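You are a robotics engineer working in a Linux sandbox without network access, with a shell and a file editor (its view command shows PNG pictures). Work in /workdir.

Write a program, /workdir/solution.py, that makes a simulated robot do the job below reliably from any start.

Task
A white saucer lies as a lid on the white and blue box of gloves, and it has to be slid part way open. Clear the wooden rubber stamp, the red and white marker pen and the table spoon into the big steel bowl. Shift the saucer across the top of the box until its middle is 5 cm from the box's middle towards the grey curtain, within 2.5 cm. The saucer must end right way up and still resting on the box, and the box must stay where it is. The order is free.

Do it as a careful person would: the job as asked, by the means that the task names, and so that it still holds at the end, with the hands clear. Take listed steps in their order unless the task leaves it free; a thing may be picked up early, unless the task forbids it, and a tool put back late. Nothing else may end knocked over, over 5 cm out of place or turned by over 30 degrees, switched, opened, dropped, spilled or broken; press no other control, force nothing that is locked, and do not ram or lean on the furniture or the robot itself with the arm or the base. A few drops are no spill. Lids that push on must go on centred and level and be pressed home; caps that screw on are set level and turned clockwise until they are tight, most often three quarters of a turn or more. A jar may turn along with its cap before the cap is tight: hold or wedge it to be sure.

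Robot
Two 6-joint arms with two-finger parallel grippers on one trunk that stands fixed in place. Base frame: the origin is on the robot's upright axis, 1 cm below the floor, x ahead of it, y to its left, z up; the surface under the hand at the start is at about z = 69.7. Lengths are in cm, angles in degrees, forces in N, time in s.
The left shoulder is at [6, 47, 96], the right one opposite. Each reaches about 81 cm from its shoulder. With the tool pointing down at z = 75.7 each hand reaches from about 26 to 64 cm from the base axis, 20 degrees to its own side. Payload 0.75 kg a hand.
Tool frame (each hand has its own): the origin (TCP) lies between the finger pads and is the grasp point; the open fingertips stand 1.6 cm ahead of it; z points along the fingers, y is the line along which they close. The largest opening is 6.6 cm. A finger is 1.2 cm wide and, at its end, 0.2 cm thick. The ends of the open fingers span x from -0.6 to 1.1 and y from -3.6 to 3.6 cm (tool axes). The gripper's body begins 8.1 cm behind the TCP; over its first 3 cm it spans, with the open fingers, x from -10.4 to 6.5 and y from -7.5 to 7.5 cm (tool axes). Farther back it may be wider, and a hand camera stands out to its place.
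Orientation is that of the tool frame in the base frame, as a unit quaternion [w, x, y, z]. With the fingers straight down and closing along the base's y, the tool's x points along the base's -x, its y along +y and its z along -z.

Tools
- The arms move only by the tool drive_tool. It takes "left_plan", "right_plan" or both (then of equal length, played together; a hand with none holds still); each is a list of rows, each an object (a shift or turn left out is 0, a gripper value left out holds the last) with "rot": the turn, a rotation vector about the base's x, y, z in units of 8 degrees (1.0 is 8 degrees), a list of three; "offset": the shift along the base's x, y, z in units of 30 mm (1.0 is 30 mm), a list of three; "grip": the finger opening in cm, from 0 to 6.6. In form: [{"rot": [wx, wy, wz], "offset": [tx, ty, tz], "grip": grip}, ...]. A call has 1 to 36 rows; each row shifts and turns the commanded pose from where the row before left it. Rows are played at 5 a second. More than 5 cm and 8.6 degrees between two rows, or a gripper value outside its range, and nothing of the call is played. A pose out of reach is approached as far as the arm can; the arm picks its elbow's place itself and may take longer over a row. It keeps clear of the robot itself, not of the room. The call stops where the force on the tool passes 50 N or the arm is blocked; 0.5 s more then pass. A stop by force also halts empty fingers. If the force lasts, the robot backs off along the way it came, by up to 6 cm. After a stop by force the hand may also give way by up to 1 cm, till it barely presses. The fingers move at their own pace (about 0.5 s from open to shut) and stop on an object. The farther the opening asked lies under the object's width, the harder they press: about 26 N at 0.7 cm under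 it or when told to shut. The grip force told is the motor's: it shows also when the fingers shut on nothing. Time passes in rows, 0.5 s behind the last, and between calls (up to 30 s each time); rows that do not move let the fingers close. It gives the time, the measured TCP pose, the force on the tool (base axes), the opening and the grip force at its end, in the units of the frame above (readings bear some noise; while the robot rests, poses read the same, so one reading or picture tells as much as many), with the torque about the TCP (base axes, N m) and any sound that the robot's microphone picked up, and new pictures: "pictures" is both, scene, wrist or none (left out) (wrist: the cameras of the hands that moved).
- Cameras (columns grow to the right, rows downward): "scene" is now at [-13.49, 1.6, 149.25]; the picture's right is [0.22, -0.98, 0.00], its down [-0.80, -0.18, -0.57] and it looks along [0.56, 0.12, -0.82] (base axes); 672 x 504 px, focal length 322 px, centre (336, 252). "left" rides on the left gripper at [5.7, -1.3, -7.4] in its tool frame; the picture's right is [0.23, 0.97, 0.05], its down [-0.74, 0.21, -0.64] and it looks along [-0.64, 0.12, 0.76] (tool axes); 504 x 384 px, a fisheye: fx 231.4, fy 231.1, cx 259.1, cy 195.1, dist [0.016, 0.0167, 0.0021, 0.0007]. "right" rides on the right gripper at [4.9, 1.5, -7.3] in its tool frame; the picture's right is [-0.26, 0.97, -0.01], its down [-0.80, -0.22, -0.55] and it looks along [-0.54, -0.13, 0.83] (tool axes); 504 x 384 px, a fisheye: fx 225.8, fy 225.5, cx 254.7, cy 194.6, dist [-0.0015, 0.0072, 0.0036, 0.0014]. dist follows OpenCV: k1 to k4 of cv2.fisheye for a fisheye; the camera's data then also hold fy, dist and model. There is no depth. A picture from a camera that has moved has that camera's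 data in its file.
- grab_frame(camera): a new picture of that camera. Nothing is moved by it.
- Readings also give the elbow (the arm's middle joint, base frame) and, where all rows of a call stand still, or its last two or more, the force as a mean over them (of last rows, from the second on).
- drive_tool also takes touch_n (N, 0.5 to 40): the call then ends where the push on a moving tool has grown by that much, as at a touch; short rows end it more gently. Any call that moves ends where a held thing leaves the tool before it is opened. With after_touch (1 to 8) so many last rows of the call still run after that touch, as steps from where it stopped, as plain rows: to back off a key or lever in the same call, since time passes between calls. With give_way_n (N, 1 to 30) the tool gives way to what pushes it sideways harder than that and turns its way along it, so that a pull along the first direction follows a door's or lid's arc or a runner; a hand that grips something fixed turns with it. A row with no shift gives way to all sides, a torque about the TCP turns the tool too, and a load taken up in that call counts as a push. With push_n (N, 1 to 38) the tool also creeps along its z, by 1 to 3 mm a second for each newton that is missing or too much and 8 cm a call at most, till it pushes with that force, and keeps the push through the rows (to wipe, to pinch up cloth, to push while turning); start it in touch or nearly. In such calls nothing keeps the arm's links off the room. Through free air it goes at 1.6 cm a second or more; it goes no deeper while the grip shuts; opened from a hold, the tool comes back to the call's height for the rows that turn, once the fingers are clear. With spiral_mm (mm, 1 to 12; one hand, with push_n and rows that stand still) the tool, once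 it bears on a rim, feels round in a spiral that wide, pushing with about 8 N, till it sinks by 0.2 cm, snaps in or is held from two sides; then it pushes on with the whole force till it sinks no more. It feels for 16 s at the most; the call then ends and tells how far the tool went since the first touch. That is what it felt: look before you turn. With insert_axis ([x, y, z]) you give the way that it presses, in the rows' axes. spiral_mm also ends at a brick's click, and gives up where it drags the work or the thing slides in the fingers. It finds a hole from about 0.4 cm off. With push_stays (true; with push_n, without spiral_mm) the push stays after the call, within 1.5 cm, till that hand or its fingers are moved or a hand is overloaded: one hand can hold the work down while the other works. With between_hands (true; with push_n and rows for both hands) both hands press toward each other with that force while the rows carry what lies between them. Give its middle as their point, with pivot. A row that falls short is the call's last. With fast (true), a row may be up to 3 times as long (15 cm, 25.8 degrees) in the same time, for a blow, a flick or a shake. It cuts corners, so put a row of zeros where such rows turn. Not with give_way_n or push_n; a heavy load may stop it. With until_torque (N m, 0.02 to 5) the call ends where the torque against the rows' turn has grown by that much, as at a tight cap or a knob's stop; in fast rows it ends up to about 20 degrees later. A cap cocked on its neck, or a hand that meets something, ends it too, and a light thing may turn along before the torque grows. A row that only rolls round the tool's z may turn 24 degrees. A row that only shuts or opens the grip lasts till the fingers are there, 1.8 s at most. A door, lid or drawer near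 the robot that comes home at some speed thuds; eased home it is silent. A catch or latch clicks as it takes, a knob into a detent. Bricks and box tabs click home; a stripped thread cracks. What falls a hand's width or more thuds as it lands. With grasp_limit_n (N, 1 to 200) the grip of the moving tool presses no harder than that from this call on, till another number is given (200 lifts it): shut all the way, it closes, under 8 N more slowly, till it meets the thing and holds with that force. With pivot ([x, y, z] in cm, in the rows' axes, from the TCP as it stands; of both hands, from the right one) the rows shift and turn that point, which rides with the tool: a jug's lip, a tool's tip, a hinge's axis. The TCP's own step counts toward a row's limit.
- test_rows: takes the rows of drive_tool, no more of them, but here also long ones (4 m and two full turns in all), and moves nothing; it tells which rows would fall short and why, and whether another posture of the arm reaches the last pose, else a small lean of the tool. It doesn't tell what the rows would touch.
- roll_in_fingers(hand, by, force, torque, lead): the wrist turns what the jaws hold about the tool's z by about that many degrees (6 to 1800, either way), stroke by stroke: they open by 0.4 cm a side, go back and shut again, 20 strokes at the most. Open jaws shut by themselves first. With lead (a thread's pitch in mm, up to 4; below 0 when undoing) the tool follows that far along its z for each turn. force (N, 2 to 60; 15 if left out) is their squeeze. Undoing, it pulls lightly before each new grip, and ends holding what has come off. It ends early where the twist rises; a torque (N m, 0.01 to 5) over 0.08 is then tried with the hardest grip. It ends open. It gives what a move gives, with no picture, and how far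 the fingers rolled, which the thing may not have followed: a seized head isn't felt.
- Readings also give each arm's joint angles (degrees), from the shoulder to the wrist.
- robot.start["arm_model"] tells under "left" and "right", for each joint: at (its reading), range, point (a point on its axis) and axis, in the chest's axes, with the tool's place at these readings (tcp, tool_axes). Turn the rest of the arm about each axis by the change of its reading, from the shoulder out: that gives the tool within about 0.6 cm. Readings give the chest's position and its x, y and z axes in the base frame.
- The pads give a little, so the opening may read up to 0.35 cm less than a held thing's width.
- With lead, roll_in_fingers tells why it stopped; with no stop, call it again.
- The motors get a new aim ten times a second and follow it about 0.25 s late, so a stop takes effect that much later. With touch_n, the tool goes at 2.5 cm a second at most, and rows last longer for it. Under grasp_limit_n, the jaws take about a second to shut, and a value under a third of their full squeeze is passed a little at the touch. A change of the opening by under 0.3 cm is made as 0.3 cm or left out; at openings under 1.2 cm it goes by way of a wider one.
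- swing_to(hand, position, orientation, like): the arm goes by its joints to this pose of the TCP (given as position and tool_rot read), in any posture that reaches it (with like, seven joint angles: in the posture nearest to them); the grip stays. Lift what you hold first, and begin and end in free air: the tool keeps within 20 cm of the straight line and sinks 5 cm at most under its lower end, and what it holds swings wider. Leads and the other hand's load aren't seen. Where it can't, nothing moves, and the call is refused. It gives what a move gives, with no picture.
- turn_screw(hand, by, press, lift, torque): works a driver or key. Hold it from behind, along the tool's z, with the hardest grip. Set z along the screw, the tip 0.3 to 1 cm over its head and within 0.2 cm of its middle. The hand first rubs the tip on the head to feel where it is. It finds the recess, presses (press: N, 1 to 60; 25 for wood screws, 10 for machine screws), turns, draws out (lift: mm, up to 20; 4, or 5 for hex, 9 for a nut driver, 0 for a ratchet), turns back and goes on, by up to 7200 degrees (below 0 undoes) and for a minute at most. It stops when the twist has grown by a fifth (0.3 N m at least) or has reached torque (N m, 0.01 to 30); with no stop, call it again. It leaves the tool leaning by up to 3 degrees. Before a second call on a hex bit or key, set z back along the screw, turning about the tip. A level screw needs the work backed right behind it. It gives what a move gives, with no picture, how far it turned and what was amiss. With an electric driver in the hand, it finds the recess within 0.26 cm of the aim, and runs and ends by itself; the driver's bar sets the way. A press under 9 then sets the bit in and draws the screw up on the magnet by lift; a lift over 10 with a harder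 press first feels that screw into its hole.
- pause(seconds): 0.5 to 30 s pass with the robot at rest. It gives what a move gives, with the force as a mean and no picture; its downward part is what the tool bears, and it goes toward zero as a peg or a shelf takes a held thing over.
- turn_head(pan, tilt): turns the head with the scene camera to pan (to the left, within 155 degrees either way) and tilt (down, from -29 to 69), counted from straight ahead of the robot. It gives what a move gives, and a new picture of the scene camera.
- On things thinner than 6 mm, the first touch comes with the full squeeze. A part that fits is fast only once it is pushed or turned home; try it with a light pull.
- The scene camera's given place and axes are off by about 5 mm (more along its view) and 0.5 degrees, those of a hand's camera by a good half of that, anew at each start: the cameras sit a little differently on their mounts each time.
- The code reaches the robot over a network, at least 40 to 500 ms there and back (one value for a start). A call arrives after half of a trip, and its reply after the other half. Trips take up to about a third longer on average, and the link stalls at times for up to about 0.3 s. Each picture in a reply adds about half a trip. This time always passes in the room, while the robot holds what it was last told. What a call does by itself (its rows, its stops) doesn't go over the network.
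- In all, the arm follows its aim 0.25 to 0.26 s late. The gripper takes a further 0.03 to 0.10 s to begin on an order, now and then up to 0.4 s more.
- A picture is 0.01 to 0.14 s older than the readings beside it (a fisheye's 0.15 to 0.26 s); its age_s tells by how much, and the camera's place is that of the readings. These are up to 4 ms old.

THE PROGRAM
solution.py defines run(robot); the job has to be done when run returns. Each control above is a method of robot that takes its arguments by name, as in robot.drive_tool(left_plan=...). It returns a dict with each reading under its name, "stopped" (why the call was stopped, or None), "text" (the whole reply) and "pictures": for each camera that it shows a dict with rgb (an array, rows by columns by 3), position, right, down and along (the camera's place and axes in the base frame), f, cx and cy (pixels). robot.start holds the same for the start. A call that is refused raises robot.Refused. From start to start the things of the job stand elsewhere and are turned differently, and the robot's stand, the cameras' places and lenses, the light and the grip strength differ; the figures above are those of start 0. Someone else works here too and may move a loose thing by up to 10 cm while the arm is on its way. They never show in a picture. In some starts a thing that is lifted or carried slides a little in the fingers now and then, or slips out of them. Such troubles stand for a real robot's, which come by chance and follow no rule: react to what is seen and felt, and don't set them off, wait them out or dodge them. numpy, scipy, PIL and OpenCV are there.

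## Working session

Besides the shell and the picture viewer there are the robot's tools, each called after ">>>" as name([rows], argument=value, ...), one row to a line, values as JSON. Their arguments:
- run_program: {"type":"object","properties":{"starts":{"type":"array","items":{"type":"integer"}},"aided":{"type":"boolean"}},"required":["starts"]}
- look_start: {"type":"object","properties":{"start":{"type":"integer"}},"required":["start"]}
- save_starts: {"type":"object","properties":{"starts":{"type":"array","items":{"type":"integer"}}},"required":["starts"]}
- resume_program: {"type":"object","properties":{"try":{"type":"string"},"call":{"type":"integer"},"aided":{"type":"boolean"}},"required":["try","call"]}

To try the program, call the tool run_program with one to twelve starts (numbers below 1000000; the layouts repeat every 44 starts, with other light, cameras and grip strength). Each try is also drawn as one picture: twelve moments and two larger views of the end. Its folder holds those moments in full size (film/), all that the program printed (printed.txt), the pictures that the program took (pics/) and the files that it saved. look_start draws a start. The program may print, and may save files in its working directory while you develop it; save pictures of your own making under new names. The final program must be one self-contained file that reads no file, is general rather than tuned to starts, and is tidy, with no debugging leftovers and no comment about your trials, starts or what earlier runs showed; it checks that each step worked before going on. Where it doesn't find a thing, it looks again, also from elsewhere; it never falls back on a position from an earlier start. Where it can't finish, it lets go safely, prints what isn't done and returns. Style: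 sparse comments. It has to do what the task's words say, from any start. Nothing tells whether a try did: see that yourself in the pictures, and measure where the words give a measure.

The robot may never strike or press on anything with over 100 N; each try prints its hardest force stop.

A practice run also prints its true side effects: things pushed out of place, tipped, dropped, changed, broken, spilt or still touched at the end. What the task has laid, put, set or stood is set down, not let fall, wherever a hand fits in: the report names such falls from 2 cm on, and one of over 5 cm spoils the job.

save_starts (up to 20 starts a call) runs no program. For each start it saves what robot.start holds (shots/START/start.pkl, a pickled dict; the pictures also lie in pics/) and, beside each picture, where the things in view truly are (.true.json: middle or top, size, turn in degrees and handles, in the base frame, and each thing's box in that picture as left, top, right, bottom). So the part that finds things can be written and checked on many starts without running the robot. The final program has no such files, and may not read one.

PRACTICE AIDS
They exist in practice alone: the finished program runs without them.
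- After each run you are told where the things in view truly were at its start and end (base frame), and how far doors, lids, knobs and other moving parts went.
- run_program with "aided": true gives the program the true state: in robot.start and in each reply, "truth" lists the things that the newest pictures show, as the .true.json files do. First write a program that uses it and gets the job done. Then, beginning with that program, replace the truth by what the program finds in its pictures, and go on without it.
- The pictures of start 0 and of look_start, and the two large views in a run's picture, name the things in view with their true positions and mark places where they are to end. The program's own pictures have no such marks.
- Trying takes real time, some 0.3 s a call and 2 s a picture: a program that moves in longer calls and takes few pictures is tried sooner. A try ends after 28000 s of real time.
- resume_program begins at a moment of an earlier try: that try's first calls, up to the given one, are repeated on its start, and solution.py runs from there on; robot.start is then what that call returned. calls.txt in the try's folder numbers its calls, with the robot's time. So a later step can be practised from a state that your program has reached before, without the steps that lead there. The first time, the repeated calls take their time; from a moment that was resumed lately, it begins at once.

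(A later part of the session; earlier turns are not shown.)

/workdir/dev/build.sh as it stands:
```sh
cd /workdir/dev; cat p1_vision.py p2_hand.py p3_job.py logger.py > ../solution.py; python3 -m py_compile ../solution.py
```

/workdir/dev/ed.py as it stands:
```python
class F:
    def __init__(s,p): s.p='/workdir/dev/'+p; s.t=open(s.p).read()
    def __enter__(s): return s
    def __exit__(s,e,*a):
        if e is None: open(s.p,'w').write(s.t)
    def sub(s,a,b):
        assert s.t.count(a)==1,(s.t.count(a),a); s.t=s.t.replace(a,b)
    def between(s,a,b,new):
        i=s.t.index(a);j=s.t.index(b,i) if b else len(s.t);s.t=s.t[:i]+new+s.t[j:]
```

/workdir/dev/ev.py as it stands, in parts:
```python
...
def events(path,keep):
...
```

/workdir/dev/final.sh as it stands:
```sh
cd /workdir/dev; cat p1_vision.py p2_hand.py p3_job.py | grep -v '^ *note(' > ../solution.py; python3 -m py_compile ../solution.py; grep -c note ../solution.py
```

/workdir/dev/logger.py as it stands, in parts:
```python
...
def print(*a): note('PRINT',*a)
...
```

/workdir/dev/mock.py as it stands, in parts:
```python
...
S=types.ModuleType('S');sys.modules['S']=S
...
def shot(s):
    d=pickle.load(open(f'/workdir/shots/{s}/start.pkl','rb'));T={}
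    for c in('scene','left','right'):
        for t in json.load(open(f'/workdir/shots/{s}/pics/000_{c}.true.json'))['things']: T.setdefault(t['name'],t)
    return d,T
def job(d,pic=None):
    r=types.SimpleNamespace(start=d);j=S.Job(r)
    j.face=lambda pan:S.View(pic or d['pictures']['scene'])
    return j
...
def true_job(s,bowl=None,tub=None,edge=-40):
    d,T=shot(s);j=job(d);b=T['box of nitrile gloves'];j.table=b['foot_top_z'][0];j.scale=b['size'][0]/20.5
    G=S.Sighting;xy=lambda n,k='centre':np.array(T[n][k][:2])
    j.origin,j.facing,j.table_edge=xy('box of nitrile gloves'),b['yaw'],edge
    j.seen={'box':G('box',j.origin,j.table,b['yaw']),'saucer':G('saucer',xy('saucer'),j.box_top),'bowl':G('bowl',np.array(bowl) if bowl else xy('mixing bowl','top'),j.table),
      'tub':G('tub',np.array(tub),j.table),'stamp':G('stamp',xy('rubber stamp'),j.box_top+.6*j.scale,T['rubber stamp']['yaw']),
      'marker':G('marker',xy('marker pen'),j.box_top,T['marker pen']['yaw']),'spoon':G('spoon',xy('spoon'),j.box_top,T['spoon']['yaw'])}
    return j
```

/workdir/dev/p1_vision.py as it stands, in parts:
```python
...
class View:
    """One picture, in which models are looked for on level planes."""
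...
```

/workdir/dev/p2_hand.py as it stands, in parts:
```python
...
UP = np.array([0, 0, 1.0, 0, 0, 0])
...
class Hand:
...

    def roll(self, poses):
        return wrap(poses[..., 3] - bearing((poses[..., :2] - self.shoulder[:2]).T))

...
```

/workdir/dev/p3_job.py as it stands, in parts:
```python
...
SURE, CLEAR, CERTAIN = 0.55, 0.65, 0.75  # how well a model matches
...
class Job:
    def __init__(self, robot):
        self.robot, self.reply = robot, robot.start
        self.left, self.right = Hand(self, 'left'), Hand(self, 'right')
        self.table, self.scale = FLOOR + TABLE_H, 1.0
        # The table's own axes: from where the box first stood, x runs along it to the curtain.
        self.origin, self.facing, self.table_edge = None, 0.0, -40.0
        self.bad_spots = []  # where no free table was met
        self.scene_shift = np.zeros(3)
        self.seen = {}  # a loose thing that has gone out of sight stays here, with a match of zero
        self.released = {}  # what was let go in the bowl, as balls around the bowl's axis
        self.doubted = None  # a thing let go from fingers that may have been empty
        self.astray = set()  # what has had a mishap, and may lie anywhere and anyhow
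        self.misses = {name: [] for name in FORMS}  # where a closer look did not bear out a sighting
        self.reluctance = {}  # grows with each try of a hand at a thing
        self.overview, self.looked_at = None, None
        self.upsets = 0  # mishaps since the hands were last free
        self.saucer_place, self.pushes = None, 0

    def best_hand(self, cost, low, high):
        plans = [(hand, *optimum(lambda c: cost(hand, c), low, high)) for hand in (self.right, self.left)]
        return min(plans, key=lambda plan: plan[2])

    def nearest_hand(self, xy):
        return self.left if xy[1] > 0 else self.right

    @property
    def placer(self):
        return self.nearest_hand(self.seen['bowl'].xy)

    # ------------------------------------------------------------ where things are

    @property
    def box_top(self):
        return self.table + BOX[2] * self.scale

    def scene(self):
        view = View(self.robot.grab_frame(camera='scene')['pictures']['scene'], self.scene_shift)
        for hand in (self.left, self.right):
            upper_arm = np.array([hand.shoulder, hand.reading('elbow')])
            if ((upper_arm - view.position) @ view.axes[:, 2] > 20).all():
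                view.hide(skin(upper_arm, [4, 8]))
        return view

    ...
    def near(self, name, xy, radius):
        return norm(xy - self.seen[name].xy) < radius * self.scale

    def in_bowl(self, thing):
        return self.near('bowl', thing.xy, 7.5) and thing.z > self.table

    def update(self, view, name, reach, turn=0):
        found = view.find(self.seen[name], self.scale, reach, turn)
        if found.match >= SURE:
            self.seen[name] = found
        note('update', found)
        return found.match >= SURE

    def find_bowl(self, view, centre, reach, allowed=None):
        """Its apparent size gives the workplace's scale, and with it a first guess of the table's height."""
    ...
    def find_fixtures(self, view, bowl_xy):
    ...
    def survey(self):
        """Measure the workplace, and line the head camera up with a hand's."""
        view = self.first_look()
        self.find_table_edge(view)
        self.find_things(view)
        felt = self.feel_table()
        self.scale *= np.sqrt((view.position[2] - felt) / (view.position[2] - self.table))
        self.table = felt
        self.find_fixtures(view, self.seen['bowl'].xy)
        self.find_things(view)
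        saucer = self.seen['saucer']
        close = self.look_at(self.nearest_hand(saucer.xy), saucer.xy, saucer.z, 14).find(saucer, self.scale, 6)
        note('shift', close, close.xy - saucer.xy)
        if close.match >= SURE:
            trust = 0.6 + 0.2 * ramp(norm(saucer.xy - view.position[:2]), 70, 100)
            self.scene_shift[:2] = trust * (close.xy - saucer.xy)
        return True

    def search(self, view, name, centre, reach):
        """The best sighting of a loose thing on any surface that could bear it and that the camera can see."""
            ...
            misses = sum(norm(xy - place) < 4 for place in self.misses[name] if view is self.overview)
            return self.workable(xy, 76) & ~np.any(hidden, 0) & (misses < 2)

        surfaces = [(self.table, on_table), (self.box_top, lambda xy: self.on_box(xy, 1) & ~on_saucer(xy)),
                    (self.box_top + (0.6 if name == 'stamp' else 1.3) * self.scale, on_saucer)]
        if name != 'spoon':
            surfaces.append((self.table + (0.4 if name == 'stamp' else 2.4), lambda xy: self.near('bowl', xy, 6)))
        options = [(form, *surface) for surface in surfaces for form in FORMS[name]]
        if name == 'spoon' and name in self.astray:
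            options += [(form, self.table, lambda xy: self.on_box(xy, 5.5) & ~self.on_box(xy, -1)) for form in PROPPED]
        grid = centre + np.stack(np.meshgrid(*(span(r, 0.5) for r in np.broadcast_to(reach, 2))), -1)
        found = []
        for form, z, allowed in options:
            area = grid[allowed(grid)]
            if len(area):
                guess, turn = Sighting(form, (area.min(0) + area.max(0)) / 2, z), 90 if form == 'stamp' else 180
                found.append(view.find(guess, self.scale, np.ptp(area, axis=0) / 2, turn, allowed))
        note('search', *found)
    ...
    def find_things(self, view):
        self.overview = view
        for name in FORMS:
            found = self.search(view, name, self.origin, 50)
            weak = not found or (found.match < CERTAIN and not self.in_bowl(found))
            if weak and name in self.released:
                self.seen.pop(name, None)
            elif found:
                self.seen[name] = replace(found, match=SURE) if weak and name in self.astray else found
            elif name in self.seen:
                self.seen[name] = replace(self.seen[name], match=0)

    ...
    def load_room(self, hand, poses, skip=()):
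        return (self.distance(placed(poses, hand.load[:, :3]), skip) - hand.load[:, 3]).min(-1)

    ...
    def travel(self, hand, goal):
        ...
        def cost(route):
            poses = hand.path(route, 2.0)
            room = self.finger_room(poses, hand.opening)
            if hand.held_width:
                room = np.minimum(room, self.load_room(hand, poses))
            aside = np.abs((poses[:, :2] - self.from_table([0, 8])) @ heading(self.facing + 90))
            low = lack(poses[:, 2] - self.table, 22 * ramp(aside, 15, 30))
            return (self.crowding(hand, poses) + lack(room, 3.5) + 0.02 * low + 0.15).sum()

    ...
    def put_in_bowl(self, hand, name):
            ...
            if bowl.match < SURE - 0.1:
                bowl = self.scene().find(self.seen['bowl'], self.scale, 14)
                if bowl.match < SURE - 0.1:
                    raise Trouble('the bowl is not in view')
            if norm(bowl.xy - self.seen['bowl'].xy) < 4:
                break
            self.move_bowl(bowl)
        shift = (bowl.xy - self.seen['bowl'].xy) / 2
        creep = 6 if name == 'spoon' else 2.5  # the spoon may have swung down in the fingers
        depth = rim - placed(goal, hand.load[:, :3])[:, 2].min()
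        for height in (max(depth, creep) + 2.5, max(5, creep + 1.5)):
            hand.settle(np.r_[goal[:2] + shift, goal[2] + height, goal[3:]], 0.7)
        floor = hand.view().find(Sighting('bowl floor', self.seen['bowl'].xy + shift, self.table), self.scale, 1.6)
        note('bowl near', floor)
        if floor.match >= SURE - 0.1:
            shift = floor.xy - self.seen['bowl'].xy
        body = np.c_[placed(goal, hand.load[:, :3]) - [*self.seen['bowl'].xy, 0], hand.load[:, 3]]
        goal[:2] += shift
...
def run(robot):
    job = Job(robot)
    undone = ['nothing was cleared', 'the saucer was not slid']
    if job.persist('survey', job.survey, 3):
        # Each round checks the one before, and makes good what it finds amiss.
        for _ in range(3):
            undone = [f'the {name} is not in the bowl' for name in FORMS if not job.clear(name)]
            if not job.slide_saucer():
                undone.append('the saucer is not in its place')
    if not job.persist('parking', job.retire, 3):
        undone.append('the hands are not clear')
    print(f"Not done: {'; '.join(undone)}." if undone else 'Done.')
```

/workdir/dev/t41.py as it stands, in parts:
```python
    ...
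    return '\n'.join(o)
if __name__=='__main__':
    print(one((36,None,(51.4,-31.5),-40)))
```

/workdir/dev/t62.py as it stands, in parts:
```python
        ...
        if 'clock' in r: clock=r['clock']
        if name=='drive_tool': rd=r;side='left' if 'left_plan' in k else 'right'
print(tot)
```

View /workdir/dev/v548b.png

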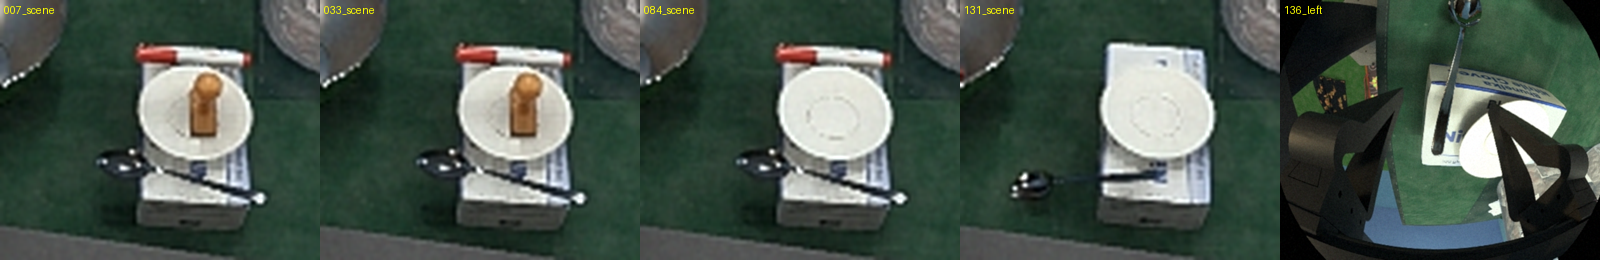

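```bash
cd /workdir/dev && cat > t42.py <<'E'
from mock import *
import glob
from PIL import Image
from multiprocessing import Pool
def pic(f):
    p=json.load(open(f[:-4]+'.json'));p={k:(np.array(v) if isinstance(v,list) else v) for k,v in p.items()};p['rgb']=np.array(Image.open(f).convert('RGB'));return p
def setup(run):
    s=int(run.split('start')[1]);d,T=shot(s%44);j=job(d)
    fs=sorted(glob.glob(run+'/pics/*.png'))[3:]
    k=next(i for i,f in enumerate(fs) if 'scene' not in f)
    f=next(f for f in fs[k:] if 'scene' in f);v=S.View(pic(f))
    b=T.get('mixing bowl');xy=np.array(b['top'][:2]) if b else np.array({41:(4.9,95),22:(75,-63)}[s%44])
    j.find_fixtures(v,j.find_bowl(v,xy,16));j.overview=v
    return j,v
def both(j,v,centre,reach):
    o=[];c=j.credit
    def credit(view,t):
        x=c(view,t);o.append(f'{t.model[5:][-4:] or "flat"} {t.xy} z{t.z-j.table:.0f} y{t.yaw:.0f} m{t.match:.2f} c{x:.2f}');return x
    j.credit=credit;j.astray={'spoon'};r=j.search(v,'spoon',centre,reach);j.credit=c
    return r,o
def one(run):
    j,v=setup(run);r,o=both(j,v,j.origin,50)
    import re
    return f"{run[-3:]} {r.model if r else None}: "+' | '.join(re.sub(r'\[.*\] ','',x) for x in o)
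if __name__=='__main__':
    run='/workdir/runs/051_start548';j,v=setup(run)
    v=S.View(pic(run+'/pics/131_scene.png'));j.overview=v;j.update(v,'box',12,20);j.update(v,'saucer',12)
    r,o=both(j,v,j.origin,50);print(o)
    for n in ('134','136'): print(both(j,S.View(pic(run+f'/pics/{n}_left.png')),r.xy,13)[1])
    with Pool(2) as P: print(*P.map(one,sorted(glob.glob('/workdir/runs/0[45][901]_start5*'))),sep='\n')
E
time OMP_NUM_THREADS=1 python3 t42.py
```

```text
['flat [32.2  1.8] z0 y106 m0.78 c0.64', 'flat [29.   0.8] z6 y107 m0.69 c0.70', 'e up [29.8  2.1] z0 y86 m0.73 c0.71', 'down [ 36.2 -11. ] z0 y163 m0.66 c0.64']
['flat [30.3  1.9] z0 y93 m0.75 c0.96', 'e up [29.8  2.8] z0 y87 m0.82 c1.30', 'down [29.8  0.6] z0 y99 m0.69 c0.81']
['flat [30.9  2.6] z0 y95 m0.76 c1.05', 'flat [29.8  1. ] z6 y95 m0.71 c1.11', 'e up [30.1  3.1] z0 y88 m0.85 c1.22']
520 spoon: flat z7 y-82 m0.74 c0.75 | down z0 y169 m0.59 c0.56
521 spoon: flat z7 y-93 m0.79 c0.80 | down z0 y168 m0.61 c0.58
522 spoon: flat z0 y-16 m0.60 c0.61 | flat z6 y-97 m0.73 c0.74 | down z0 y139 m0.65 c0.63
523 spoon: flat z7 y82 m0.84 c0.86
524 spoon: flat z0 y-174 m0.60 c0.62 | flat z6 y-73 m0.66 c0.67 | e up z0 y-2 m0.71 c0.54 | down z0 y178 m0.59 c0.56
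525 None: 
526 spoon: flat z6 y-81 m0.80 c0.81
527 spoon: flat z0 y161 m0.62 c0.63 | flat z7 y86 m0.80 c0.82 | down z0 y-179 m0.59 c0.57
528 spoon: flat z6 y-82 m0.81 c0.83 | e up z0 y-63 m0.61 c0.58 | down z0 y174 m0.59 c0.56
529 spoon: flat z7 y-87 m0.81 c0.83
530 spoon: flat z7 y86 m0.81 c0.83 | down z0 y174 m0.62 c0.59
531 spoon: flat z6 y-79 m0.65 c0.66
532 spoon: flat z7 y-85 m0.75 c0.77
533 spoon: flat z6 y-85 m0.81 c0.82 | down z0 y168 m0.61 c0.58
534 spoon: flat z6 y-89 m0.72 c0.73 | down z0 y166 m0.65 c0.46
535 spoon: flat z0 y160 m0.59 c0.60 | flat z7 y-95 m0.82 c0.83 | e up z0 y-68 m0.63 c0.60
536 spoon: flat z7 y-84 m0.78 c0.79
537 spoon: flat z7 y-88 m0.82 c0.84 | down z0 y172 m0.60 c0.57
538 spoon: flat z7 y-75 m0.77 c0.79 | e up z0 y-74 m0.64 c0.47
539 spoon: flat z7 y-79 m0.76 c0.77 | down z0 y173 m0.61 c0.58
540 spoon: flat z0 y167 m0.61 c0.62 | flat z6 y85 m0.83 c0.85 | down z0 y171 m0.67 c0.64
541 spoon: flat z6 y83 m0.81 c0.82 | down z0 y167 m0.69 c0.66
542 spoon: flat z6 y-85 m0.76 c0.78
543 spoon: flat z7 y-90 m0.69 c0.70
544 spoon: flat z0 y163 m0.61 c0.62 | flat z6 y-92 m0.81 c0.83 | down z0 y166 m0.60 c0.58
545 spoon: flat z6 y-85 m0.73 c0.75
546 spoon: flat z6 y-81 m0.85 c0.86 | e up z0 y-75 m0.62 c0.45 | down z0 y-179 m0.64 c0.61
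547 spoon: flat z6 y-95 m0.74 c0.75
548 spoon: flat z6 y84 m0.79 c0.80 | e up z0 y86 m0.62 c0.44 | down z0 y-170 m0.66 c0.63
549 spoon: flat z6 y-135 m0.68 c0.70 | e up z0 y-35 m0.62 c0.60 | down z0 y149 m0.61 c0.58
550 spoon: flat z7 y43 m0.69 c0.70
551 spoon: flat z7 y-84 m0.78 c0.79 | down z0 y172 m0.60 c0.57
552 spoon: flat z6 y87 m0.78 c0.80
553 spoon: flat z0 y-71 m0.60 c0.46 | flat z6 y-80 m0.72 c0.74 | down z0 y175 m0.62 c0.59
554 spoon: flat z7 y-93 m0.79 c0.81
555 spoon: flat z6 y-109 m0.81 c0.83
real	1m0.071s
user	1m37.229s
sys	0m5.148s
```

```bash
cd /workdir/dev && python3 - <<'E'
from ed import F
with F('p2_hand.py') as f:
    f.sub("""    def roll(self, poses):
""","""    @property
    def droop(self):
        \"\"\"How far the end of a load that is held by a thin handle may swing down.\"\"\"
        return 6 if self.held_width < 1 else 0

    def roll(self, poses):
""")
with F('p3_job.py') as f:
    f.sub("if name == 'spoon' and name in self.astray:\n            options","if name == 'spoon' and name not in self.released:\n            options")
    f.sub("""            weak = not found or (found.match < CERTAIN and not self.in_bowl(found))
""","""            weak = not found or (found.match < CERTAIN and not self.in_bowl(found))
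            if found and name in self.seen.keys() - self.released and not self.near(name, found.xy, 3):
                self.astray.add(name)
""")
    f.sub("""                room = np.minimum(room, self.load_room(hand, poses))
""","""                room = np.minimum(room, self.load_room(hand, poses - hand.droop * UP))
""")
    f.sub("        creep = 6 if name == 'spoon' else 2.5  # the spoon may have swung down in the fingers\n","        creep = max(2.5, hand.droop)\n")
    f.sub("""        self.saucer_place, self.pushes = None, 0
""","""        self.saucer_place, self.pushes = None, 0
        self.homes = {}  # of what has to stay in its place
""")
    f.sub("""            self.scene_shift[:2] = trust * (close.xy - saucer.xy)
""","""            self.scene_shift[:2] = trust * (close.xy - saucer.xy)
        self.homes = {name: self.seen[name].xy + self.scene_shift[:2] for name in ('box', 'bowl')}
""")
    f.sub("""        undone.append('the hands are not clear')
""","""        undone.append('the hands are not clear')
    undone += [f'the {name} is out of its place' for name, xy in job.homes.items() if not job.near(name, xy, 5)]
""")
E
sh build.sh; grep -n "creep" p3_job.py
```

```text
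812:        creep = max(2.5, hand.droop)
814:        for height in (max(depth, creep) + 2.5, max(5, creep + 1.5)):
823:        hand.settle(goal + UP * max(creep, hand.shortfall(goal) + 1), 0.3)
```

```bash
cd /workdir && sed -n 104,118p runs/051_start548/calls.txt | tr '\n' ';' | sed 's/drive_tool/d/g;s/grab_frame/G/g'
```

```text
104 229.5 s G;105 230.6 s d;106 230.8 s G;107 232.3 s d;108 235.1 s d;109 237.0 s d;110 238.2 s d;111 239.6 s d;112 245.1 s d;113 245.4 s G;114 280.9 s d;115 281.1 s G;116 283.9 s d;117 284.2 s G;118 285.7 s d;
```

```bash
cd /workdir/dev && python3 - <<'E'
from ed import F
with F('p3_job.py') as f:
    f.sub("""    undone += [f'the {name} is out of its place' for name, xy in job.homes.items() if not job.near(name, xy, 5)]
""","")
    f.sub("""if undone else 'Done.')
""","""if undone else 'Done.')
    for name, home in job.homes.items():
        if not job.near(name, home, 5):
            print(f'The {name} is no longer where it stood.')
""")
E
sh build.sh
```

```text
(no output)
```

>>> resume_program(try="051_start548", call=112, aided=true)

```text
start 548: the program ran to its end; ended at 661 s after 182 calls; force stops 0; side effects: none; picture: runs/053_start548/film.png
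truly, at the start (base frame, cm): rubber stamp middle [38.5, -5.6, 76.5], turned 5.0 degrees; mixing bowl top [45.9, 22.2, 66.6], turned 14.0 degrees; marker pen middle [46.3, -4.1, 73.2], turned 95.0 degrees; spoon middle [30.7, -4.0, 73.0], turned 85.0 degrees; saucer middle [38.4, -4.8, 73.2], turned 5.0 degrees; box of nitrile gloves middle [38.4, -4.8, 69.3], turned 5.0 degrees; mixed cracker bag middle [52.7, -18.4, 83.7], turned -104.0 degrees; mixed cracker bag middle [56.7, -18.2, 84.2], turned -166.0 degrees; mixed cracker bag middle [51.5, -24.8, 81.6], turned -72.0 degrees; steel mixing bowl middle [45.9, 22.2, 72.0], turned 14.0 degrees; mixed cracker bag middle [56.9, -23.5, 83.8], turned -88.0 degrees; mixed cracker bag middle [52.1, -19.1, 78.4], turned -118.0 degrees; mixed cracker bag middle [57.2, -26.6, 84.5], turned 159.0 degrees; mixed cracker bag middle [53.9, -21.2, 79.2], turned -73.0 degrees; mixed cracker bag middle [58.8, -13.8, 81.7], turned -162.0 degrees; mixed cracker bag middle [63.3, -20.4, 86.6], turned 11.0 degrees
truly, at the end (base frame, cm): rubber stamp middle [47.2, 22.2, 70.2], turned 143.0 degrees; mixing bowl top [45.5, 22.6, 66.6], turned 14.0 degrees; marker pen middle [45.7, 22.8, 69.0], turned -116.0 degrees; spoon middle [48.1, 23.5, 70.9], turned 174.0 degrees; saucer middle [43.6, -4.6, 73.2], turned 5.0 degrees; box of nitrile gloves middle [38.8, -4.9, 69.3], turned 4.0 degrees; mixed cracker bag middle [51.5, -24.8, 81.6], turned -72.0 degrees; mixed cracker bag middle [57.2, -26.6, 84.5], turned 159.0 degrees
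truly, parts that move: sealer arm turns from -22 (shut) to 0 (open) degrees: -22 at the start, -22 to -22 on the way, -22 at the end; sealer timer dial turns from -120 (shut) to 120 (open) degrees: -85.7 at the start, -85.7 to -85.7 on the way, -85.7 at the end
```

```bash
cd /workdir/dev && python3 - <<'E'
import sys; sys.argv=['x']
from ev import events
events('/workdir/runs/053_start548',{'bowl plan':120,'plan':60,'PRINT':80,'STOP':100,'SOUND':90,'far':70,'near':70})
E
sh final.sh; awk 'length>120' ../solution.py | wc -l; cp ../solution.py solution_054.py; diff ../solution.py solution_049.py | grep '^<'
```

```text
== 053_start548 TRUE 0.98 66.2 | 48 plan spoon l [0.2 167.2 -3.5 -1. 0. ] 0.41 | 50 far <spoon, handle up 30.1,3.3 z66.3 y89 s0.79 m0.78> | 52 near <spoon, handle up 30.6,3.0 z66.3 y87 s0.74 m0.73> [30.03 3.97 74. | 59 bowl plan [0.24 1.33] [45.62 24.43 71.06 327.99 -3.42 2.65] 2.92 0.00 | 94 *spoon [2.1,-0.2,-4.2] t30 | 125 *saucer [1.4,0.3,0.0] t0 | 126 *saucer [0.8,0.0,0.0] t0 | 127 *saucer [0.8,0.1,0.0] t0 | 128 *saucer [1.0,-0.1,0.0] t0 | 129 *saucer [0.9,0.2,0.0] t0 | 182 PRINT Done.
0
0
<     @property
<     def droop(self):
<         """How far the end of a load that is held by a thin handle may swing down."""
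<         return 6 if self.held_width < 1 else 0
< 
<         self.homes = {}  # of what has to stay in its place
<         self.homes = {name: self.seen[name].xy + self.scene_shift[:2] for name in ('box', 'bowl')}
<         if name == 'spoon' and name not in self.released:
<             if found and name in self.seen.keys() - self.released and not self.near(name, found.xy, 3):
<                 self.astray.add(name)
<                 room = np.minimum(room, self.load_room(hand, poses - hand.droop * UP))
<         creep = max(2.5, hand.droop)
<     for name, home in job.homes.items():
<         if not job.near(name, home, 5):
<             print(f'The {name} is no longer where it stood.')
```

```bash
cd /workdir && python3 - <<'E'
import glob
from PIL import Image
fs=sorted(glob.glob('/workdir/runs/051_start550/pics/*right.png'))[-3:-1]
W=Image.new('RGB',(400*2,305))
for i,f in enumerate(fs): W.paste(Image.open(f).resize((400,305)),(400*i,0))
W.save('/workdir/dev/v550.png')
E
```

```text
(no output)
```

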